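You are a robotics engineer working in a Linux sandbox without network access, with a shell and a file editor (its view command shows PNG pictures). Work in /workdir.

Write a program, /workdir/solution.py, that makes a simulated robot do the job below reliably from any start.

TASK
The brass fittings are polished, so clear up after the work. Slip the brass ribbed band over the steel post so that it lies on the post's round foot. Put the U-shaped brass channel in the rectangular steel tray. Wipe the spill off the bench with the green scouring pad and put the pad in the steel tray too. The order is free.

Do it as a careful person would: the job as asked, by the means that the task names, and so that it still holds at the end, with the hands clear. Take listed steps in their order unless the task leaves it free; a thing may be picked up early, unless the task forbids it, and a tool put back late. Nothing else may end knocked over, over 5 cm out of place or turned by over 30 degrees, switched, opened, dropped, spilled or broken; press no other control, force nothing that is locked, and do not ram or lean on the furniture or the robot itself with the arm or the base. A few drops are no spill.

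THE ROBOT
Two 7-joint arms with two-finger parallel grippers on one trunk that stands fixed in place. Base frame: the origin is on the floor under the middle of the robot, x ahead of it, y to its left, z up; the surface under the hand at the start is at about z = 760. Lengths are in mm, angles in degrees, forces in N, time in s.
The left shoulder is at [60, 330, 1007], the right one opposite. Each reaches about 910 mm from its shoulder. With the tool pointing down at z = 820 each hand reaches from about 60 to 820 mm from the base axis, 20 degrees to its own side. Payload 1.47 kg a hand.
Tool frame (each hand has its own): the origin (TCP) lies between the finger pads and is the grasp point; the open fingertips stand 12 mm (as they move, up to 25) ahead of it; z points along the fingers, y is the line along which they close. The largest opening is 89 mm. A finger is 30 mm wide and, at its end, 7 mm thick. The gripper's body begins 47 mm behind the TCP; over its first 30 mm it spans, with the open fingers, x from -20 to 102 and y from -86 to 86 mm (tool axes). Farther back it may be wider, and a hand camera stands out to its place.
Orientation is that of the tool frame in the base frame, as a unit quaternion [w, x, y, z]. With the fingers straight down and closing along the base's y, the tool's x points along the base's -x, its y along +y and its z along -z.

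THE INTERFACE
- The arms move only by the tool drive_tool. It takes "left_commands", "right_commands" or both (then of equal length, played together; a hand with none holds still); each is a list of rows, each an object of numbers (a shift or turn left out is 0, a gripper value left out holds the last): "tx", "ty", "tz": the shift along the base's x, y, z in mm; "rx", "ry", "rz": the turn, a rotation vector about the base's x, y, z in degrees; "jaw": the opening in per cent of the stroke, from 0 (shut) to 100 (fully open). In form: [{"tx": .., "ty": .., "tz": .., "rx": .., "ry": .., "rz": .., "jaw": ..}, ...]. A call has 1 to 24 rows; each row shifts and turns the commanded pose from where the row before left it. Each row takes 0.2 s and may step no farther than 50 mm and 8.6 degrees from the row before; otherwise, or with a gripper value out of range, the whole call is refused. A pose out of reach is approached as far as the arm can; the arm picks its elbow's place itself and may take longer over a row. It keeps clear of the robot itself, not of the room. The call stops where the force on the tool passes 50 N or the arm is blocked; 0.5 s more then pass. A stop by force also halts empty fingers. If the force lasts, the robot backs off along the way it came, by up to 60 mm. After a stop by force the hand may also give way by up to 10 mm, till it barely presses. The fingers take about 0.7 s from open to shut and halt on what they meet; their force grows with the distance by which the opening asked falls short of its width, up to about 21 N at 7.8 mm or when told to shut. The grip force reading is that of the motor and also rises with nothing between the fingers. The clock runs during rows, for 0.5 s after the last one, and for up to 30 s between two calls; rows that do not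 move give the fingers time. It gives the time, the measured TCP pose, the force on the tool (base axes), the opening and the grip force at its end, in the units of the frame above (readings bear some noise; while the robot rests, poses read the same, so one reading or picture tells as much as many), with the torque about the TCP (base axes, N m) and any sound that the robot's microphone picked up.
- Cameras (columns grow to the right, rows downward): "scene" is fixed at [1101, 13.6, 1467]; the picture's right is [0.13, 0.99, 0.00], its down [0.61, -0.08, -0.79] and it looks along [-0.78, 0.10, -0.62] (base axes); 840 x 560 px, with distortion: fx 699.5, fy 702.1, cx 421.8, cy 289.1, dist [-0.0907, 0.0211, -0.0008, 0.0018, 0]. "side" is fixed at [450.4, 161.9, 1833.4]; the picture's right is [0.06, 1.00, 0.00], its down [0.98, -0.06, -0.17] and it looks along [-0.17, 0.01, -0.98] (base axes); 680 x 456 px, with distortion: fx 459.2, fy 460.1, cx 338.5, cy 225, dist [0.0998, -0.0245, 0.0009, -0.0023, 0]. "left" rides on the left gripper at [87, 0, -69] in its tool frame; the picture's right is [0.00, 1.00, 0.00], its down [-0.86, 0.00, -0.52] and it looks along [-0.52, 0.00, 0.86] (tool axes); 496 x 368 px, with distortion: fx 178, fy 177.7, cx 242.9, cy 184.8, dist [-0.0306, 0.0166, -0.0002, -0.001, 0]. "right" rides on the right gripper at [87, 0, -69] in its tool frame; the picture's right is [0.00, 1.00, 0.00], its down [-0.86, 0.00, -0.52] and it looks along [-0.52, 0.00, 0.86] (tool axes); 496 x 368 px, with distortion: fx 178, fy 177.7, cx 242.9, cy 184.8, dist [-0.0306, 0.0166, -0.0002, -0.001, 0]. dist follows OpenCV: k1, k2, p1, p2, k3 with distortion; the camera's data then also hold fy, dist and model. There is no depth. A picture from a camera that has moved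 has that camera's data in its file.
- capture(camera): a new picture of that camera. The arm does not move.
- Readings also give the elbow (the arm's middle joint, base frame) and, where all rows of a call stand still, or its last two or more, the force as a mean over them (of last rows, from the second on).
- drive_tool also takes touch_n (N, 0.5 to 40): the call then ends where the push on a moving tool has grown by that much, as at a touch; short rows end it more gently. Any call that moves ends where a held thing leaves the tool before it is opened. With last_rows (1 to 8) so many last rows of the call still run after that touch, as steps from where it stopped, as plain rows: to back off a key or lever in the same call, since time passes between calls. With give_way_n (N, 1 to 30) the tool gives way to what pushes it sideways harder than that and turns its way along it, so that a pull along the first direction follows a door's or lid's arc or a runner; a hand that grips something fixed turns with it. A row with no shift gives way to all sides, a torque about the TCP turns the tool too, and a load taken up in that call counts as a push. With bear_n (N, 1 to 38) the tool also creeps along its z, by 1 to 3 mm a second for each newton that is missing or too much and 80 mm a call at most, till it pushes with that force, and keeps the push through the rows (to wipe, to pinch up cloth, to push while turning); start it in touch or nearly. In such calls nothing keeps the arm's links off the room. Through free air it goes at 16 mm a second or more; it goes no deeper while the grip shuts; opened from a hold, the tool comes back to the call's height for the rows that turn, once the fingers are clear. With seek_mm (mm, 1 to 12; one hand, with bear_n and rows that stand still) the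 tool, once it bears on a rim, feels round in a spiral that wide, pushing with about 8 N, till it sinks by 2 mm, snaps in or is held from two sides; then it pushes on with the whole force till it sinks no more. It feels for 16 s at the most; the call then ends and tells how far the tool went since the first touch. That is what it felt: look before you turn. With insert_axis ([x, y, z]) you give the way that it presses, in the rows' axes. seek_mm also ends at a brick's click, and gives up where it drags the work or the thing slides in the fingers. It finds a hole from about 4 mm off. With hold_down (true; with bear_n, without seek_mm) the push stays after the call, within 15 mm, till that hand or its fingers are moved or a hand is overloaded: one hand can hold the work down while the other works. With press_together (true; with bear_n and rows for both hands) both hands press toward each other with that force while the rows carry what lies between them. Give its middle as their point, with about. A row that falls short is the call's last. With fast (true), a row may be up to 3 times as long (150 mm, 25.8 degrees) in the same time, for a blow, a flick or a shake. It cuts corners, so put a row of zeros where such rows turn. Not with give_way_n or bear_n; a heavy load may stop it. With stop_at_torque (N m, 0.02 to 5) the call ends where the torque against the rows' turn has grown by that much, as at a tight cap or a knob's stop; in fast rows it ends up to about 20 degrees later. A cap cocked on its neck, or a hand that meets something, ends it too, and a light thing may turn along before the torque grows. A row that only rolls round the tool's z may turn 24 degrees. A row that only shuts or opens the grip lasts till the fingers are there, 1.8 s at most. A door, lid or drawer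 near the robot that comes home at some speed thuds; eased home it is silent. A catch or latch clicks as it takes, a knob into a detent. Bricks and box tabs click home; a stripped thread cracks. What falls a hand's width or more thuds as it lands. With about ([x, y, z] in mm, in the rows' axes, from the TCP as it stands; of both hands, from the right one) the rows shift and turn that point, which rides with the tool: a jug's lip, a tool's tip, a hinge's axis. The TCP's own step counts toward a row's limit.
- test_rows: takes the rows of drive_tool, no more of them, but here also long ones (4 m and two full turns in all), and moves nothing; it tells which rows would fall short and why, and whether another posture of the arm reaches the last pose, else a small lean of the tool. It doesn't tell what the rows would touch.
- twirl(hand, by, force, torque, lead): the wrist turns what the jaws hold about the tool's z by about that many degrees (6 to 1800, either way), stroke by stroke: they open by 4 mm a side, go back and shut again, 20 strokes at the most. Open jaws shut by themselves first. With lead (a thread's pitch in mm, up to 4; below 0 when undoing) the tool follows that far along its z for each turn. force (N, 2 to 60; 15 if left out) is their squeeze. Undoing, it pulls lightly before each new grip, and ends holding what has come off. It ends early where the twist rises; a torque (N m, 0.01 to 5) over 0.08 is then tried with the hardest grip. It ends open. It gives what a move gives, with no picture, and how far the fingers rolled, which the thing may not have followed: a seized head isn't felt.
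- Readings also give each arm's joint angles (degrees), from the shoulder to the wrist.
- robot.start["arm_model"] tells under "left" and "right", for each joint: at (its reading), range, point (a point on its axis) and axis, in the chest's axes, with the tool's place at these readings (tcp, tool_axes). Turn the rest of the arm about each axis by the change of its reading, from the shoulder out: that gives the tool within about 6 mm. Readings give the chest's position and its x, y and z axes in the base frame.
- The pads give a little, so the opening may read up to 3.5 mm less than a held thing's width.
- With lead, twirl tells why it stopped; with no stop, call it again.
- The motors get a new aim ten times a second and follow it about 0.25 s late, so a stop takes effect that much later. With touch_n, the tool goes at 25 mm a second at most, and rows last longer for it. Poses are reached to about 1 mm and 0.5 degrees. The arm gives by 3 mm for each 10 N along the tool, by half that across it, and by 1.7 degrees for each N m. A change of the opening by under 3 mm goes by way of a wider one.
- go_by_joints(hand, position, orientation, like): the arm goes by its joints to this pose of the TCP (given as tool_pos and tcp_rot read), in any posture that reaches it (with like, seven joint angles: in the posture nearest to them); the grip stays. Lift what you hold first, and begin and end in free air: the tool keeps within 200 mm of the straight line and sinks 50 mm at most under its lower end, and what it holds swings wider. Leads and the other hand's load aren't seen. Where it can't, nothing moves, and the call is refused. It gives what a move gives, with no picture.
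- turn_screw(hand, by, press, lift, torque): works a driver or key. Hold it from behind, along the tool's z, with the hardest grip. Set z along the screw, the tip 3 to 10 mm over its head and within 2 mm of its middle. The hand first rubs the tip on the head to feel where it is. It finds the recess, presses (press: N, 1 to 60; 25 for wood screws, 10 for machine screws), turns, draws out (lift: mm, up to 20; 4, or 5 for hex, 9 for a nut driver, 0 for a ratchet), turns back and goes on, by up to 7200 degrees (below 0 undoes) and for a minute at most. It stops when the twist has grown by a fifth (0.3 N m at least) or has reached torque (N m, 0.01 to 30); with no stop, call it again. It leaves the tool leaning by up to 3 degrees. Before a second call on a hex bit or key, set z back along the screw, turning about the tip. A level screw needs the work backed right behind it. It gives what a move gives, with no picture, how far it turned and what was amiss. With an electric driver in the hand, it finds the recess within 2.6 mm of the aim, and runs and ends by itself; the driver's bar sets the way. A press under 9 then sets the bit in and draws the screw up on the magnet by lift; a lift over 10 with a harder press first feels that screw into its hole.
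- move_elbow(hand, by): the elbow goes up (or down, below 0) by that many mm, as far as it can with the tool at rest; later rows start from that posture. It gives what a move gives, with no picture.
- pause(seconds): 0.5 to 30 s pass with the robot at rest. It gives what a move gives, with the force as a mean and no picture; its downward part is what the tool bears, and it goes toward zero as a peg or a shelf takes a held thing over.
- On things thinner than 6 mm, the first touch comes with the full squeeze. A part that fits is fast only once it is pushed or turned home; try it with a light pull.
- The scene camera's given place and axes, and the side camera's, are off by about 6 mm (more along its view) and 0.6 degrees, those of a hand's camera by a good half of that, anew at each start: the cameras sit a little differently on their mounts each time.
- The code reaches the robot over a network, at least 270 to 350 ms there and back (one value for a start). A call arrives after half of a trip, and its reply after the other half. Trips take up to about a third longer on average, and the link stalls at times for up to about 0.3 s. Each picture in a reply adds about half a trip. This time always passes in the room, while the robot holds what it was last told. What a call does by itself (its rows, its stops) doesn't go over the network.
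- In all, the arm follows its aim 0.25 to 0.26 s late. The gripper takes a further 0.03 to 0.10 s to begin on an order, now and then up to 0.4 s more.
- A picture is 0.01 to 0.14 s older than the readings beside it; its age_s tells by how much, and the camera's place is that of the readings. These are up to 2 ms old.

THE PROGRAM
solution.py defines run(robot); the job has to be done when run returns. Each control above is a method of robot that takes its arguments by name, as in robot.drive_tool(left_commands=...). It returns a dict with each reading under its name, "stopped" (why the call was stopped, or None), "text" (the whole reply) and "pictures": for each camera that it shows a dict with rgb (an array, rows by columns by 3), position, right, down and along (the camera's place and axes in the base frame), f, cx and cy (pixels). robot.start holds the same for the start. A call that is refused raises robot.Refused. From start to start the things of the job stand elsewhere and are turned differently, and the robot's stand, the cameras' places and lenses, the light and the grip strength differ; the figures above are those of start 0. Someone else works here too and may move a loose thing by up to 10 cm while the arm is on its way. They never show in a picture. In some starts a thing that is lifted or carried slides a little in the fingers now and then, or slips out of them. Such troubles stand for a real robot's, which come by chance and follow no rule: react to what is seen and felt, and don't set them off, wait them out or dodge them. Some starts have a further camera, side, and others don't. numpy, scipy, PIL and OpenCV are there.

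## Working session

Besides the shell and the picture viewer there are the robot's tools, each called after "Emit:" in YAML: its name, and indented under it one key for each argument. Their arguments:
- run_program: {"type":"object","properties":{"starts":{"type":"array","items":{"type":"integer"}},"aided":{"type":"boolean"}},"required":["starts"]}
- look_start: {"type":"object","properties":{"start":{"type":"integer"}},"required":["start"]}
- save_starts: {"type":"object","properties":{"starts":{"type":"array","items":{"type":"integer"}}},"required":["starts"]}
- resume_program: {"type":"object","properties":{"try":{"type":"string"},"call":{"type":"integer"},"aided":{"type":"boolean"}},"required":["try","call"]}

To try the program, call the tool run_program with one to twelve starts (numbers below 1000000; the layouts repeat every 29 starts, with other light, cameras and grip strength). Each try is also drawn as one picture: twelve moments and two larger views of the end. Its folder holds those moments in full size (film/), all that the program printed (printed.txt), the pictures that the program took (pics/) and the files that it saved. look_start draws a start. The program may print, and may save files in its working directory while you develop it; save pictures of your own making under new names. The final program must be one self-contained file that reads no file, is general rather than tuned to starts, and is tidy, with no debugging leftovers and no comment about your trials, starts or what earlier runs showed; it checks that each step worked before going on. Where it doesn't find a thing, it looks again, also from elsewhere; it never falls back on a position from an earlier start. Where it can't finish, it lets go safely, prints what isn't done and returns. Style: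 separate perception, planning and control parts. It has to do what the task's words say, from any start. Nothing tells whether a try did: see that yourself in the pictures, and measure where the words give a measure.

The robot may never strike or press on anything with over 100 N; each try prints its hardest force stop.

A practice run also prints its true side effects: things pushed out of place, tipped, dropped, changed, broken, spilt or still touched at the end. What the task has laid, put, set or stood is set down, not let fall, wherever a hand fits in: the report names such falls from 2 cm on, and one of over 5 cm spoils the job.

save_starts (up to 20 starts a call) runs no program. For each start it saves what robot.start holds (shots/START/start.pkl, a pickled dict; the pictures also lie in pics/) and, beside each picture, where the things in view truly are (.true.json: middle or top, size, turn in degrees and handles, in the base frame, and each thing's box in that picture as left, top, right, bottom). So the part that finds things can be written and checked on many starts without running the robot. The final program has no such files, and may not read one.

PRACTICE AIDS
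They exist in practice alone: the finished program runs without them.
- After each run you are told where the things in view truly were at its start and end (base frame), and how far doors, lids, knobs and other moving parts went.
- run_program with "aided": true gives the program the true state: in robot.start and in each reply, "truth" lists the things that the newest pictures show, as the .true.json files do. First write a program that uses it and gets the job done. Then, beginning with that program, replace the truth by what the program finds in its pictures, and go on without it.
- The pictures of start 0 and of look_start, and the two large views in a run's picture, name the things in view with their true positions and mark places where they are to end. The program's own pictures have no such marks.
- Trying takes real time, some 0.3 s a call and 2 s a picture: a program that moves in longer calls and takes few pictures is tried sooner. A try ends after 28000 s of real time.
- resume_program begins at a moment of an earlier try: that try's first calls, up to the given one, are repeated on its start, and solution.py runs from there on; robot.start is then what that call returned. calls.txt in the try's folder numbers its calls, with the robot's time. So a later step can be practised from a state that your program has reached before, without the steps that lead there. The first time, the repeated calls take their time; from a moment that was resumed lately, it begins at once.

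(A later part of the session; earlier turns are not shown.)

```bash
cd /workdir && ls && wc -l src/*.py && cat src/a_common.py src/b_view.py
```

```text
__pycache__
base.py
base2.py
body.py
build.sh
caps.py
caps2.py
dev.py
devtail.py
ed.py
final.py
kin.py
log.txt
mont.py
pdev.py
pics
runs
sc_a.py
sc_none.py
shots
solution.py
src
src_v1
start0
t1.py
t10.py
t11.py
t2.py
t3.py
t4.py
t5.py
t6.py
t7.py
t8.py
t9.py
viz
vm.py
vv.py
   56 src/a_common.py
  221 src/b_view.py
  440 src/c_find.py
  340 src/d_plan.py
  448 src/e_control.py
 1505 total
"""Clear up after polishing: channel into the tray, band onto the post, wipe, pad into the tray.

Lengths are in mm and angles in degrees; places are in the robot's base frame.
The file has three parts: perception, planning and control.
"""
import contextlib
import copy
import itertools
from dataclasses import dataclass, replace

import cv2
import numpy as np
from scipy import ndimage, optimize
from scipy.spatial.transform import Rotation

# ======================================================================================
# Sizes of the things
# ======================================================================================

BENCH_Z = 760.0
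POST_RADIUS, POST_BORE, POST_HEIGHT = 19.0, 17.0, 166.0
FOOT_RADIUS, FOOT_HEIGHT = 50.0, 6.0
BAND_RADIUS, BAND_HEIGHT = 40.5, 30.0
CHANNEL_LENGTH, CHANNEL_WIDTH, CHANNEL_TALL, CHANNEL_LOW, CHANNEL_SHEET = 80.0, 60.0, 40.0, 12.0, 2.0
TRAY_LENGTH, TRAY_WIDTH, TRAY_HEIGHT, TRAY_FLOOR = 260.0, 180.0, 40.0, 4.0
PAD_LENGTH, PAD_WIDTH, PAD_THICKNESS = 100.0, 70.0, 7.0
FULL_OPENING = 89.0


def heading(yaw):
    """The level unit vector that points along yaw."""
    return np.array([np.cos(np.radians(yaw)), np.sin(np.radians(yaw)), 0.0])


def turn(axes, angles):
    return Rotation.from_euler(axes, angles, degrees=True).as_matrix()


def box_corners(low, high):
    return np.array(list(itertools.product(*zip(low, high))), float)


def box_surface(low, high, spacing=10.0):
    ticks = [np.linspace(a, b, int(np.ceil((b - a) / spacing)) + 1) for a, b in zip(low, high)]
    points = np.stack(np.meshgrid(*ticks, indexing="ij"), -1).reshape(-1, 3)
    return points[((points == low) | (points == high)).any(axis=1)]


def flat_distance(a, b):
    return float(np.hypot(a[0] - b[0], a[1] - b[1]))


def fingertip_reach(opening):
    """How far the fingertips stand ahead of the TCP; they swing forward as they close."""
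    return 25.0 - 13.0 * (opening / FULL_OPENING) ** 3


# ======================================================================================
# Perception
# ======================================================================================

class Grid:
    """A level raster over the bench; rows run along x and columns along y."""

    def __init__(self, low, high, step):
        self.low, self.step = np.array(low[:2], float), float(step)
        self.x, self.y = np.meshgrid(np.arange(low[0], high[0], step), np.arange(low[1], high[1], step),
                                     indexing="ij")
        self.shape = self.x.shape

    @classmethod
    def around(cls, centre, reach, step):
        centre = np.asarray(centre[:2], float)
        return cls(centre - reach, centre + reach, step)

    def points(self, z):
        return np.stack([self.x, self.y, np.full(self.shape, float(z))], -1)

    def place(self, cell):
        return self.low + self.step * np.asarray(cell, float)

    def distance(self, point):
        return np.hypot(self.x - point[0], self.y - point[1])

    def sample(self, image, points):
        cells = (np.asarray(points)[..., :2] - self.low) / self.step
        return ndimage.map_coordinates(image, np.moveaxis(cells, -1, 0), order=1, mode="nearest")


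WORK_AREA = ((180.0, -460.0), (900.0, 800.0))


class Camera:
    """A lens with its place; a correction is a shift and a turn along the camera's own axes."""

    def __init__(self, picture, correction=np.zeros(6)):
        given = Rotation.from_matrix(np.array([picture[k] for k in ("right", "down", "along")]).T)
        self.origin = np.asarray(picture["position"], float) + given.apply(correction[:3])
        self.axes = (given * Rotation.from_rotvec(correction[3:], degrees=True)).as_matrix()
        self.focal = np.array([picture["f"], picture.get("fy", picture["f"])], float)
        self.centre = np.array([picture["cx"], picture["cy"]], float)
        self.distortion = np.asarray(picture.get("dist", np.zeros(5)), float)

    def project(self, points):
        """Pixels (column, row) of points; those far outside the view land outside the picture."""
        local = (np.asarray(points, float) - self.origin) @ self.axes
        x, y = np.moveaxis(local[..., :2] / np.maximum(local[..., 2:], 1.0), -1, 0)
        k1, k2, p1, p2, k3 = self.distortion
        r2 = np.minimum(x * x + y * y, 3.5)
        gain = 1 + r2 * (k1 + r2 * (k2 + r2 * k3))
        bent = np.stack([x * gain + 2 * p1 * x * y + p2 * (r2 + 2 * x * x),
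                         y * gain + p1 * (r2 + 2 * y * y) + 2 * p2 * x * y], -1)
        return np.clip(bent * self.focal + self.centre, -3000, 3000)

    def on_plane(self, pixels, z):
        """Where the rays through the pixels meet the level plane at height z."""
        matrix = np.array([[self.focal[0], 0, self.centre[0]], [0, self.focal[1], self.centre[1]], [0, 0, 1]])
        ideal = cv2.undistortPoints(np.asarray(pixels, float).reshape(-1, 1, 2), matrix, self.distortion)[:, 0]
        rays = np.c_[ideal, np.ones(len(ideal))] @ self.axes.T
        return self.origin + rays * ((z - self.origin[2]) / np.minimum(rays[:, 2], -1e-3))[:, None]

    def pixel_size(self, points):
        """The length that one pixel covers on a level surface at these points."""
        rays = np.asarray(points, float) - self.origin
        length = np.linalg.norm(rays, axis=-1)
        depth = np.maximum(rays @ self.axes[:, 2], 1.0)
        return depth / self.focal[0] * np.sqrt(depth / np.maximum(-rays[..., 2], 1.0)) * (length / depth) ** 0.25


class View(Camera):
    """A picture, with its colours expressed relative to the bench so that light and tint drop out."""

    def __init__(self, name, picture, correction=np.zeros(6), hand=None):
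        super().__init__(picture, correction)
        self.name, self.picture, self.hand = name, picture, hand
        rgb = np.asarray(picture["rgb"], np.float32)[..., :3]
        self.valid = self._unobstructed(rgb.shape[:2])
        self.log = np.log(rgb + 6.0)
        self.log -= self._bench_colour()
        self.light = self.log.mean(axis=2)
        self.red = self.log[..., 0] - self.log[..., 1]
        self.blue = self.log[..., 2] - self.log[..., 1]

    def corrected(self, correction):
        return View(self.name, self.picture, correction, self.hand)

    def without(self, points):
        """The same view, blind where the convex body with these corners stands."""
        view = copy.copy(self)
        view.valid = self.valid.copy()
        ahead = points[(points - self.origin) @ self.axes[:, 2] > 15]
        if len(ahead):
            cv2.fillConvexPoly(view.valid, cv2.convexHull(self.project(ahead).astype(np.int32)), 0)
        return view

    def without_pad(self):
        """The same view, blind on and right beside the pad, which is nearly black where it is wet."""
        view = copy.copy(self)
        view.valid = self.valid * ~ndimage.binary_dilation((self.green() > 0.3) | (self.light < -0.9), iterations=4)
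        return view

    def _unobstructed(self, shape):
        """All of the picture but the gripper that carries the camera."""
        mask = np.ones(shape, np.uint8)
        if self.hand is not None:
            position, axes, opening = self.hand
            half, tip = opening / 2, fingertip_reach(opening)
            parts = [box_corners((-20, -60, -60), (22, 60, -46))]
            for side in (np.array([1, 1, 1]), np.array([1, -1, 1])):
                parts.append(side * box_corners((-15, half, -30), (15, half + 9, tip)))
                parts.append(side * np.r_[box_corners((-15, half, tip - 40), (15, half + 17, tip - 28)),
                                          box_corners((-10, 15, -60), (10, 42 + half, -56 + tip))])
            for part in parts:
                outline = cv2.convexHull(self.project(position + part @ axes.T).astype(np.int32))
                cv2.fillConvexPoly(mask, outline, 0)
            body_row = self.project(position + axes @ np.array([22.0, 0.0, -46.0]))[1]
            mask[int(body_row):] = 0
            mask = cv2.erode(mask, np.ones((7, 7), np.uint8))
        return mask.astype(np.float32)

    def _bench_colour(self):
        """The commonest colour on the part of the work area that is in view."""
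        points = Grid((300, -400), (700, 620), 8).points(BENCH_Z)
        weight = self.read(self.valid, points) / self.pixel_size(points) ** 2
        colours = self.read(self.log, points)[weight > 0]
        weight = weight[weight > 0]
        if len(weight) < 50:
            return np.median(self.log[self.valid > 0], axis=0)
        tints = np.c_[colours[:, 0] - colours[:, 1], colours[:, 2] - colours[:, 1]]
        weight = weight * np.clip(tints[:, 0] - tints[:, 1], 0.02, 0.3) * (colours.mean(axis=1) > 4.0)
        weight += 1e-9
        counts, reds, blues = np.histogram2d(*tints.T, bins=100, range=[(-0.4, 0.6), (-0.8, 0.2)], weights=weight)
        peak = np.unravel_index(ndimage.gaussian_filter(counts, 2).argmax(), counts.shape)
        near = np.linalg.norm(tints - [reds[peak[0]], blues[peak[1]]], axis=1) < 0.05
        return np.median(colours[near] if near.any() else colours, axis=0)

    def read(self, image, points):
        """The image's values at a two-dimensional array of points; zero outside the picture."""
        pixels = self.project(points).astype(np.float32)
        return cv2.remap(image, pixels[..., 0], pixels[..., 1], cv2.INTER_LINEAR)

    def seen(self, points, coarsest=4.0):
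        return (self.read(self.valid, points) > 0.99) & (self.pixel_size(points) < coarsest)

    def brass(self):
        """How surely each pixel is brass, from 0 to 1."""
        yellow = -self.blue - 1.5 * np.maximum(self.red - 0.12, 0) - 2.0 * np.maximum(-self.red - 0.22, 0)
        yellow += np.clip(self.red, 0, 0.06) * np.clip(-self.light / 0.5, 0, 1)
        return np.clip((yellow - 0.07) / 0.11, 0, 1) * self.valid

    def steel(self):
        """How surely each pixel is the tray's grey, from 0 to 1."""
        return np.clip(self.blue - self.red - 0.08, 0, 0.12) / 0.12 * (self.light > -1.3) * self.valid

    def green(self):
        """How surely each pixel is the scouring pad's green, from 0 to 1."""
        return np.clip((-self.red - 0.21) / 0.15, 0, 1) * (self.blue < 0.08) * self.valid


def bench_texture(view, grid):
    """The view's fine detail laid out on the grid, and where the view shows it sharply."""
    points = grid.points(BENCH_Z)
    flat = view.read(view.light, points)
    detail = cv2.GaussianBlur(flat, (0, 0), 0.8) - cv2.GaussianBlur(flat, (0, 0), 5)
    return np.tanh(12 * detail), view.seen(points, 2.8)


def texture_matches(first, second, grid, reach):
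    """Pairs of places at which two textures show the same patch of the bench."""
    textures, seen = zip(first, second)
    half, slack = 14, int(reach / grid.step)
    inside = ndimage.minimum_filter(seen[0] & seen[1], 2 * half + 5)
    pairs = []
    for i in range(half + slack, grid.shape[0] - half - slack, 20):
        for j in range(half + slack, grid.shape[1] - half - slack, 20):
            if not inside[i, j]:
                continue
            patch = textures[0][i - half:i + half + 1, j - half:j + half + 1]
            window = textures[1][i - half - slack:i + half + slack + 1, j - half - slack:j + half + slack + 1]
            score = cv2.matchTemplate(window, patch, cv2.TM_CCOEFF_NORMED)
            a, b = np.unravel_index(score.argmax(), score.shape)
            if score[a, b] < 0.55 or not (0 < a < 2 * slack and 0 < b < 2 * slack):
                continue
            lines = np.array([score[a - 1:a + 2, b], score[a, b - 1:b + 2]])
            curvature = 2 * lines[:, 1] - lines[:, 0] - lines[:, 2]
            if curvature.min() > 0.02:
                shift = np.array([a, b]) - slack + (lines[:, 2] - lines[:, 0]) / (2 * curvature)
                pairs.append([[*grid.place((i, j)), BENCH_Z], [*grid.place(shift + (i, j)), BENCH_Z]])
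    return np.array(pairs).reshape(-1, 2, 3)


def calibrate(views):
    """Corrections for the cameras' mounts that make all the views agree on the bench's texture."""
    names = sorted({view.name for view in views})
    doubt = np.array([[3.5] * 3 + [0.35] * 3 if name == "left" else [8.0] * 3 + [0.6] * 3 for name in names])
    grid = Grid(*WORK_AREA, 1.5)
    found = np.zeros((len(names), 6))
    for reach, tolerance in ((36, 3.0), (9, 0.6)):
        views = [view.corrected(found[names.index(view.name)]) for view in views]
        textures = [bench_texture(view, grid) for view in views]
        links = []
        for i, j in itertools.combinations(range(len(views)), 2):
            pairs = texture_matches(textures[i], textures[j], grid, reach)
            if len(pairs):
                links.append((i, j, views[i].project(pairs[:, 0]), views[j].project(pairs[:, 1])))

        def misfit(values):
            values = values.reshape(-1, 6)
            cameras = [Camera(view.picture, values[names.index(view.name)]) for view in views]
            gaps = [(cameras[i].on_plane(a, BENCH_Z) - cameras[j].on_plane(b, BENCH_Z))[:, :2].ravel()
                    for i, j, a, b in links]
            return np.concatenate(gaps + [tolerance * (values / doubt).ravel()])

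        found = optimize.least_squares(misfit, found.ravel(), loss="cauchy", f_scale=tolerance,
                                       x_scale=doubt.ravel(), ftol=1e-4, max_nfev=25).x.reshape(-1, 6)
    return dict(zip(names, found))
```

```bash
cd /workdir && cat src/c_find.py
```

```text
@dataclass
class Thing:
    """Where a thing's middle is, how it is turned, and how well the pictures agree with that."""
    position: np.ndarray
    axes: np.ndarray
    score: float

    @property
    def yaw(self):
        return float(np.degrees(np.arctan2(self.axes[1, 0], self.axes[0, 0])))

    def carry(self, points):
        return self.position + np.asarray(points, float) @ self.axes.T


def has_moved(name, before, after):
    """Whether two sightings of a thing differ by more than the pictures' errors."""
    turned = (after.yaw - before.yaw + 90) % 180 - 90 if name in ("channel", "tray") else 0
    return flat_distance(before.position, after.position) > 8 or abs(turned) > 6


def view_weights(views, points):
    return np.array([view.seen(points) / np.maximum(view.pixel_size(points), 1.2) ** 2 for view in views])


def fuse(views, grid, z, image_of):
    """The mean of one kind of image over the views, laid out on the level plane at height z."""
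    points = grid.points(z)
    weights = view_weights(views, points)
    layers = np.array([view.read(image_of(view), points) for view in views])
    return ((weights * layers).sum(axis=0) / (weights.sum(axis=0) + 0.02)).astype(np.float32)


def edge_field(views, grid, z):
    """Edges at height z as complex numbers: the size is their strength, the angle twice their normal's."""
    points = grid.points(z)
    weights = view_weights(views, points)
    field = np.zeros(grid.shape, complex)
    for view, weight in zip(views, weights):
        squares = 0
        for image, gain in ((view.light, 1.0), (view.blue, 2.0)):
            flat = cv2.GaussianBlur(view.read(image, points), (0, 0), 0.8)
            along_x, along_y = np.gradient(flat * gain, grid.step)
            squares = squares + (along_x + 1j * along_y) ** 2
        field += ndimage.minimum_filter(weight, 5) * squares / (np.abs(squares) + 0.025 ** 2)
    return field / (weights.sum(axis=0) + 0.02)


def circle_outline(radius):
    angles = np.linspace(0, 2 * np.pi, 90, endpoint=False)
    return radius * np.c_[np.cos(angles), np.sin(angles)], angles


def tray_outline(yaw):
    """Points on the straight parts of the tray's rim, with the directions of their normals."""
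    points, normals = [], []
    for side, (out, along) in enumerate([(TRAY_LENGTH, TRAY_WIDTH), (TRAY_WIDTH, TRAY_LENGTH)] * 2):
        for offset in np.arange(-along / 2 + 15, along / 2 - 14, 3.0):
            points.append((out / 2 - 1.5) * heading(yaw + 90 * side) + offset * heading(yaw + 90 * side + 90))
            normals.append(np.radians(yaw + 90 * side))
    return np.array(points)[:, :2], np.array(normals)


def outline_score(field, grid, centre, outline):
    points, normals = outline
    return float(np.mean((grid.sample(field, centre + points) * np.exp(-2j * normals)).real))


def outline_scores(field, grid, outline):
    """outline_score for every cell of the grid as the centre."""
    points, normals = outline
    cells = np.round(points / grid.step).astype(int)
    half = np.abs(cells).max()
    kernel = np.zeros((2 * half + 1,) * 2, complex)
    np.add.at(kernel, tuple((cells + half).T), np.exp(2j * normals) / len(normals))
    return sum(cv2.filter2D(part(field).astype(np.float32), -1, part(kernel).astype(np.float32),
                            borderType=cv2.BORDER_CONSTANT) for part in (np.real, np.imag))


def climb(score, start, steps):
    """The parameters near start with the highest score, and that score."""
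    start, steps = np.asarray(start, float), np.asarray(steps, float)
    result = optimize.minimize(lambda u: -score(start + steps * u), np.zeros(len(start)), method="Nelder-Mead",
                               options=dict(initial_simplex=np.r_[np.zeros((1, len(start))), np.eye(len(start))],
                                            xatol=0.04, fatol=1e-3, maxfev=70 * len(start)))
    return start + steps * result.x, -float(result.fun)


def search_grid(near, reach, step):
    return Grid(*WORK_AREA, step) if near is None else Grid.around(near, reach, step)


def find_post(views, near=None):
    """The post, by the rim of its foot and the mouth of its tube; the position is the foot's top."""
    rings = ((BENCH_Z + FOOT_HEIGHT - 1, circle_outline(FOOT_RADIUS)),
             (BENCH_Z + POST_HEIGHT, circle_outline(POST_BORE + 0.5)))
    grid = search_grid(near, 190, 2.5)
    foot, mouth = (outline_scores(edge_field(views, grid, z), grid, outline) for z, outline in rings)
    scores = foot + 0.7 * ndimage.maximum_filter(mouth, 3)
    guess = grid.place(np.unravel_index(scores.argmax(), grid.shape))
    grid = Grid.around(guess, 66, 1.0)
    fields = [ndimage.gaussian_filter(edge_field(views, grid, z), 1.0) for z, _ in rings]
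    centre, score = climb(lambda c: np.mean([outline_score(field, grid, c, outline)
                                             for field, (_, outline) in zip(fields, rings)]), guess, (2, 2))
    return Thing(np.r_[centre, BENCH_Z + FOOT_HEIGHT], np.eye(3), score)


def find_tray(views, near=None):
    """The tray, by its rim and its grey; the position is the middle of its floor."""
    grid = search_grid(near, 290, 2.5)
    field = ndimage.gaussian_filter(edge_field(views, grid, BENCH_Z + TRAY_HEIGHT), 1.0)
    grey = ndimage.uniform_filter(fuse(views, grid, BENCH_Z + TRAY_HEIGHT, View.steel), int(150 / grid.step))
    yaws = np.arange(0, 180, 2.5)
    scores = np.array([outline_scores(field, grid, tray_outline(yaw)) for yaw in yaws]) * np.clip(2 * grey, 0, 1)
    best = np.unravel_index(scores.argmax(), scores.shape)
    pose, score = climb(lambda p: outline_score(field, grid, p[:2], tray_outline(p[2])),
                        [*grid.place(best[1:]), yaws[best[0]]], (2, 2, 1))
    return Thing(np.r_[pose[:2], BENCH_Z + TRAY_FLOOR], turn("z", pose[2]), min(score, 1.5 * scores[best]))


def band_parts():
    """The ribbed band as convex pieces around its middle."""
    profile = np.array([(35.0, -15.0), (39.2, -6.5), (39.2, 6.5), (35.0, 15.0), (33.0, 15.0), (33.0, -15.0)])
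    spokes = [np.outer(profile[:, 0], heading(yaw)) + np.outer(profile[:, 1], (0, 0, 1)) for yaw in range(0, 361, 15)]
    return np.array([np.r_[a, b] for a, b in zip(spokes, spokes[1:])])


def channel_parts():
    """The channel's floor, tall wall and low wall, around the middle of its bounding box."""
    x, y, z = CHANNEL_LENGTH / 2, CHANNEL_WIDTH / 2, CHANNEL_TALL / 2
    return np.array([box_corners((-x, -y, -z), (x, y, CHANNEL_SHEET - z)),
                     box_corners((-x, y - CHANNEL_SHEET, -z), (x, y, z)),
                     box_corners((-x, -y, -z), (x, CHANNEL_SHEET - y, CHANNEL_LOW - z))])


SHAPES = {"band": band_parts(), "channel": channel_parts(),
          "pad": box_corners((-0.5,) * 3, (0.5,) * 3)[None] * (PAD_LENGTH, PAD_WIDTH, PAD_THICKNESS)}
CHANNEL_SLOPE = np.degrees(np.arctan2(CHANNEL_TALL - CHANNEL_LOW, CHANNEL_WIDTH - CHANNEL_SHEET))
RESTING_TURNS = {"band": [np.eye(3), turn("x", 90)],
                 "channel": [np.eye(3), turn("x", -90), turn("x", 180 - CHANNEL_SLOPE), turn("y", 90), turn("y", -90)]}


def past_post(views, post):
    """The views without the post's tube, which hides things and mirrors their colours."""
    ring = np.c_[circle_outline(POST_RADIUS + 1.5)[0][::6], np.zeros(15)] + post.position
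    tube = np.concatenate([ring + (0, 0, height) for height in np.linspace(0, POST_HEIGHT - FOOT_HEIGHT, 9)])
    return [view.without(tube) for view in views]


class Silhouette:
    """The brass that some views show around one place, for comparing with a shape's outline."""

    def __init__(self, views, centre, reach=62):
        self.windows = []
        for view in views:
            size = view.valid.shape[::-1]
            pixels = view.project(centre + box_corners((-reach, -reach, -25), (reach, reach, 35)))
            low = np.clip(pixels.min(axis=0), 0, size).astype(int)
            high = np.clip(pixels.max(axis=0), 0, size).astype(int)
            if (high - low).min() < 12:
                continue
            crop = np.s_[low[1]:high[1], low[0]:high[0]]
            self.windows.append((view, low, view.brass()[crop], view.valid[crop]))

    def overlap(self, parts):
        """How well the parts' outline matches the brass, from 0 to 1."""
        shared = total = 0.0
        for view, low, brass, valid in self.windows:
            drawn = np.zeros((3 * brass.shape[0], 3 * brass.shape[1]), np.uint8)
            for corners in np.round(((view.project(parts) - low) * 3 + 1) * 8).astype(np.int32):
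                cv2.fillConvexPoly(drawn, cv2.convexHull(corners), 255, shift=3)
            drawn = cv2.resize(drawn, brass.shape[::-1], interpolation=cv2.INTER_AREA).astype(np.float32)
            drawn = cv2.GaussianBlur(drawn, (5, 5), 0.8) * valid / 255
            shared += float((drawn * brass).sum())
            total += float((drawn * drawn).sum() + (brass * brass).sum())
        return 2 * shared / (total + 20)


def resting(kind, rest, x, y, yaw, floor):
    axes = turn("z", yaw) @ rest
    return Thing(np.array([x, y, floor - (SHAPES[kind] @ axes[2]).min()]), axes, 0.0)


def fit_resting(kind, rest, silhouette, centre, floor):
    """The best place and turn for a brass thing that rests in one given way."""
    def score(pose):
        return silhouette.overlap(resting(kind, rest, *pose, floor).carry(SHAPES[kind]))

    if kind == "band" and rest[2, 2] > 0.9:
        pose, best = climb(lambda p: score([*p, 0]), centre[:2], (5, 5))
        return replace(resting(kind, rest, *pose, 0, floor), score=best)
    likeliest = max(range(0, 360, 15), key=lambda yaw: score([*centre[:2], yaw]))
    pose, _ = max((climb(score, [*centre[:2], likeliest + quarter], (8, 8, 15)) for quarter in (0, 90, 180, 270)),
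                  key=lambda fit: fit[1])
    pose, best = climb(score, pose, (2, 2, 3))
    return replace(resting(kind, rest, *pose, floor), score=best)


def best_views(views, centre, count):
    """The views that show a place best; a hand's views come first as no arm can hide the place in them."""
    points = Grid.around(centre, 50, 10).points(BENCH_Z + 15)
    merit = [weight.mean() * (1.0 if view.hand is not None else 0.05)
             for view, weight in zip(views, view_weights(views, points))]
    return [views[i] for i in np.argsort(merit)[::-1][:count] if merit[i] > 0.25 * max(merit)]


def share_in_view(views, points):
    return float(np.any([view.seen(points) for view in views], axis=0).mean())


def inside_tray(tray, points, margin=0.0):
    local = (np.asarray(points, float) - tray.position) @ tray.axes
    return (np.abs(local[..., 0]) < TRAY_LENGTH / 2 - margin) & (np.abs(local[..., 1]) < TRAY_WIDTH / 2 - margin)


def floor_height(point, post, tray):
    """The height of what a thing at this place lies on."""
    if inside_tray(tray, np.r_[point[:2], 0]):
        return BENCH_Z + TRAY_FLOOR
    if flat_distance(point, post.position) < FOOT_RADIUS:
        return BENCH_Z + FOOT_HEIGHT
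    return BENCH_Z


def brass_patches(views, grid):
    """The middles of the largest patches of brass, leaving out those as orange as wood or polish."""
    disc = (Grid.around((0, 0), 46.5, grid.step).distance((-1.5, -1.5)) < 45).astype(np.float32) * grid.step ** 2
    area, redness = (cv2.GaussianBlur(cv2.filter2D(fuse(views, grid, BENCH_Z + 12, image_of), -1, disc,
                                                   borderType=cv2.BORDER_CONSTANT), (0, 0), 3)
                     for image_of in (View.brass, lambda view: view.brass() * view.red))
    peaks = np.argwhere((area == ndimage.maximum_filter(area, 19)) & (area > 500) & (redness < 0.078 * area))
    return [np.r_[grid.place(cell), BENCH_Z + 15] for cell in sorted(peaks, key=lambda cell: -area[tuple(cell)])[:4]]


def find_brass(kind, views, post, tray, near=None):
    """The band or the channel: the patch of brass whose outline suits it best, and suits it better than the other."""
    views, other = past_post(views, post), "band" if kind == "channel" else "channel"
    best = Thing(np.zeros(3), np.eye(3), 0.0)
    for centre in brass_patches(views, search_grid(near, 190, 3.0)):
        floor = floor_height(centre, post, tray)
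        silhouette = Silhouette(best_views(views, centre, 3), centre)
        fit, rival = (fit_resting(k, RESTING_TURNS[k][0], silhouette, centre, floor) for k in (kind, other))
        if max(fit.score, rival.score) < 0.9:
            tipped = max((fit_resting(kind, rest, silhouette, centre, floor) for rest in RESTING_TURNS[kind][1:]),
                         key=lambda thing: thing.score)
            fit = tipped if tipped.score > fit.score + 0.025 else fit
        if fit.score > max(rival.score, best.score) and share_in_view(views, fit.carry(SHAPES[kind])) > 0.6:
            best = fit
    return best


def refit_brass(kind, view, thing):
    """The thing as one close view shows it, starting from where it is believed to be."""
    silhouette = Silhouette([view], thing.position)

    def moved(change):
        return Thing(thing.position + (*change[:2], 0), turn("z", change[2]) @ thing.axes, 0.0)

    change, score = climb(lambda c: silhouette.overlap(moved(c).carry(SHAPES[kind])), (0, 0, 0), (3, 3, 3))
    return replace(moved(change), score=score)


def refit_held_band(view, band):
    """The band in the fingers, by its dark outline; it can slide between them, along its x and z, and tip."""
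    shade = cv2.GaussianBlur(view.light + view.blue, (0, 0), 0.8)
    doubt = np.array([5.0, 5.0, 8.0, 8.0])

    def slid(change):
        return Thing(band.carry((change[0], 0, change[1])), band.axes @ turn("yx", change[2:]), 0.0)

    def read(image, pixels):
        return ndimage.map_coordinates(image, pixels[:, ::-1].T, order=1, mode="nearest")

    def contrast(change, depth):
        corners = view.project(slid(change).carry(SHAPES["band"].reshape(-1, 3)))
        corners = corners[cv2.convexHull(corners.astype(np.float32), returnPoints=False)[:, 0]]
        sides = np.repeat(np.roll(corners, -1, axis=0) - corners, 4, axis=0)
        pixels = np.repeat(corners, 4, axis=0) + sides * np.tile([[0.125], [0.375], [0.625], [0.875]], (len(corners), 1))
        lengths = np.linalg.norm(sides, axis=1) + 1e-9
        outward = depth * sides[:, ::-1] * (1, -1) / lengths[:, None]
        weights = lengths * read(view.valid, pixels)
        steps = np.tanh(read(shade, pixels + outward) - read(shade, pixels - outward))
        return float(weights @ steps / (weights.sum() + 1)) - 0.01 * np.sum((change / doubt) ** 2)

    fits = []
    for start in ((0, 0, 0, 0), (0, 8, 0, 0), (0, -8, 0, 0), (8, 0, 0, 0), (-8, 0, 0, 0)):
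        coarse, _ = climb(lambda c: contrast(c, 7) + contrast(c, 3), start, 0.6 * doubt)
        fits.append(climb(lambda c: contrast(c, 1.5), coarse, 0.2 * doubt))
    change, score = max(fits, key=lambda fit: fit[1])
    return replace(slid(change), score=score)


def find_pad(views, near=None):
    """The pad: its middle and the direction of its long side; the score is the share of it that shows."""
    grid = search_grid(near, 190, 1.5)
    green = fuse(views, grid, BENCH_Z + PAD_THICKNESS, View.green)
    mask = ndimage.binary_opening(ndimage.binary_closing(green > 0.4, iterations=2), iterations=4)
    labels, count = ndimage.label(mask)
    if not count:
        return Thing(np.zeros(3), np.eye(3), 0.0)
    cells = np.argwhere(labels == 1 + np.argmax(np.bincount(labels.ravel())[1:]))
    corners = cv2.boxPoints(cv2.minAreaRect(cells.astype(np.float32)))
    long_side = max(corners[1] - corners[0], corners[2] - corners[1], key=np.linalg.norm)
    yaw = np.degrees(np.arctan2(long_side[1], long_side[0]))
    share = len(cells) * grid.step ** 2 / (PAD_LENGTH * PAD_WIDTH)
    return Thing(np.r_[grid.place(cells.mean(axis=0)), BENCH_Z + PAD_THICKNESS / 2], turn("z", yaw),
                 min(share, 1 / share))


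def find_bench_edge(views):
    """The x at which the bench begins; nearer than that the views show the darker floor."""
    grid = Grid((WORK_AREA[0][0], -100), (600, 600), 3.0)
    bright = np.median(fuse(views, grid, BENCH_Z, lambda view: view.light + 1), axis=1) > 0.72
    return float(grid.x[np.argmax(ndimage.binary_opening(bright, iterations=5)), 0])


def bare_bench(views, grid):
    """The cells that at least one view shows in the bench's own colour."""
    points = grid.points(BENCH_Z)
    bare = np.zeros(grid.shape, bool)
    for view in views:
        red, blue, light = (cv2.GaussianBlur(view.read(image, points), (0, 0), 2 / grid.step)
                            for image in (view.red, view.blue, view.light))
        bare |= view.seen(points) & (np.hypot(red, blue) < 0.045) & (light > -0.5)
    return bare


def wet_cells(views, grid):
    """The cells with the tint of a film of liquid: a little greyer than the bench, or glinting."""
    tint, light = (cv2.GaussianBlur(fuse(views, grid, BENCH_Z, image_of), (0, 0), 1.2 / grid.step)
                   for image_of in (lambda view: view.blue - view.red, lambda view: view.light))
    return (tint > 0.06) & ((tint < 0.24) | (light > 0.15)) & (light > -0.45)


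def find_spill(views, grid, excluded):
    """The cells of the largest wet patch that has bare bench all round it, or None."""
    wet = ndimage.binary_opening(wet_cells(views, grid) & ~excluded, iterations=2)
    labels, count = ndimage.label(wet)
    bare = bare_bench(views, grid)
    for label in np.argsort(-np.bincount(labels.ravel())[1:])[:8] + 1 if count else ():
        patch = ndimage.binary_fill_holes(labels == label)
        outside = ndimage.distance_transform_edt(~patch) * grid.step
        surround = (outside > 8) & (outside < 20) & ~excluded
        if patch.sum() * grid.step ** 2 > 800 and surround.any() and bare[surround].mean() > 0.8:
            return patch
    return None


def footprint(grid, points, margin=0.0):
    """The cells within the margin of the points' convex outline."""
    cells = (np.reshape(points, (-1, 3))[:, 1::-1] - grid.low[::-1]) / grid.step
    outside = np.ones(grid.shape, np.uint8)
    cv2.fillConvexPoly(outside, cv2.convexHull(np.round(cells).astype(np.int32)), 0)
    return cv2.distanceTransform(outside, cv2.DIST_L2, 5) * grid.step <= margin


SMEAR_REACH = 60.0      # how far a wipe can push liquid beyond the spill


class Scene:
    """All that is known about the bench; a thing that hasn't been found is None."""

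    grid = Grid(*WORK_AREA, 2.5)
    LEAST_SCORE = {"post": 0.4, "tray": 0.36, "band": 0.7, "channel": 0.7, "pad": 0.4}

    def __init__(self, views):
        hand_views = [view for view in views if view.hand is not None]
        self.things = dict.fromkeys(self.LEAST_SCORE)
        self.edge = find_bench_edge(hand_views)
        self.spill = self.clutter = None
        for name in self.things:
            self.find(name, views)
        if self.post is None or self.tray is None:
            return
        self.find_spill(hand_views)
        foreign = ~bare_bench(self.of_bench(views), self.grid) & ~self.accounted_for(self.grid)
        if self.spill is not None:
            foreign &= ~footprint(self.grid, self.spill, 10)
        self.clutter = ndimage.binary_opening(foreign, iterations=1)

    @property
    def post(self):
        return self.things["post"]

    @property
    def tray(self):
        return self.things["tray"]

    def find(self, name, views, near=None):
        """Looks for a thing in the views and takes note of it if they show it."""
        if name in ("band", "channel") and (self.post is None or self.tray is None):
            return None
        if name in ("band", "channel"):
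            thing = find_brass(name, views, self.post, self.tray, near)
        else:
            thing = {"post": find_post, "tray": find_tray, "pad": find_pad}[name](views, near)
        if thing.score < self.LEAST_SCORE[name] or thing.position[0] < self.edge - 10:
            return None
        self.things[name] = thing
        return thing

    def accounted_for(self, grid):
        """The cells that lie off the bench or under one of the things."""
        cells = (grid.x < self.edge + 8) | (grid.distance(self.post.position) < FOOT_RADIUS + 8)
        cells |= inside_tray(self.tray, grid.points(BENCH_Z), -14)
        for name, shape in SHAPES.items():
            if self.things[name] is not None:
                cells |= footprint(grid, self.things[name].carry(shape), 8)
        return cells

    def of_bench(self, views):
        """The views without the post and the tray, whose steel has much the colour of a wet bench."""
        half = np.array([TRAY_LENGTH, TRAY_WIDTH]) / 2 + 5
        tray = self.tray.carry(box_surface((*-half, -TRAY_FLOOR), (*half, TRAY_HEIGHT), 30))
        return [view.without(tray) for view in past_post(views, self.post)]

    def find_spill(self, views):
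        patch = find_spill(self.of_bench(views), self.grid, self.accounted_for(self.grid))
        self.spill = None if patch is None else self.grid.points(BENCH_Z)[patch]

    def wet_spots(self, views, area):
        """The points in and around the area that the views show wet, and the share of it that they show at all."""
        views = self.of_bench(views)
        grid = Grid(area.min(axis=0) - SMEAR_REACH, area.max(axis=0) + SMEAR_REACH, 1.0)
        clutter = self.grid.sample(ndimage.binary_dilation(self.clutter, iterations=3).astype(np.float32),
                                   grid.points(BENCH_Z)) > 0
        around = footprint(grid, area, SMEAR_REACH) & ~self.accounted_for(grid) & (footprint(grid, area, 20) | ~clutter)
        seen = np.any([view.seen(grid.points(BENCH_Z), 2.0) for view in views], axis=0)
        wet = ndimage.binary_opening(wet_cells(views, grid) & around & seen, iterations=1)
        return grid.points(BENCH_Z)[wet], float(seen[around].mean())

    def in_tray(self, name):
        """A channel that shows right at the wall may be leaning on it; a creased pad is smaller than its shape."""
        thing, margin = self.things[name], 6 if name == "channel" else -6
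        return thing is not None and bool(inside_tray(self.tray, thing.carry(SHAPES[name]), margin).all())

    def band_on_post(self):
        band = self.things["band"]
        return band is not None and band.axes[2, 2] > 0.9 and flat_distance(band.position, self.post.position) < 20
```

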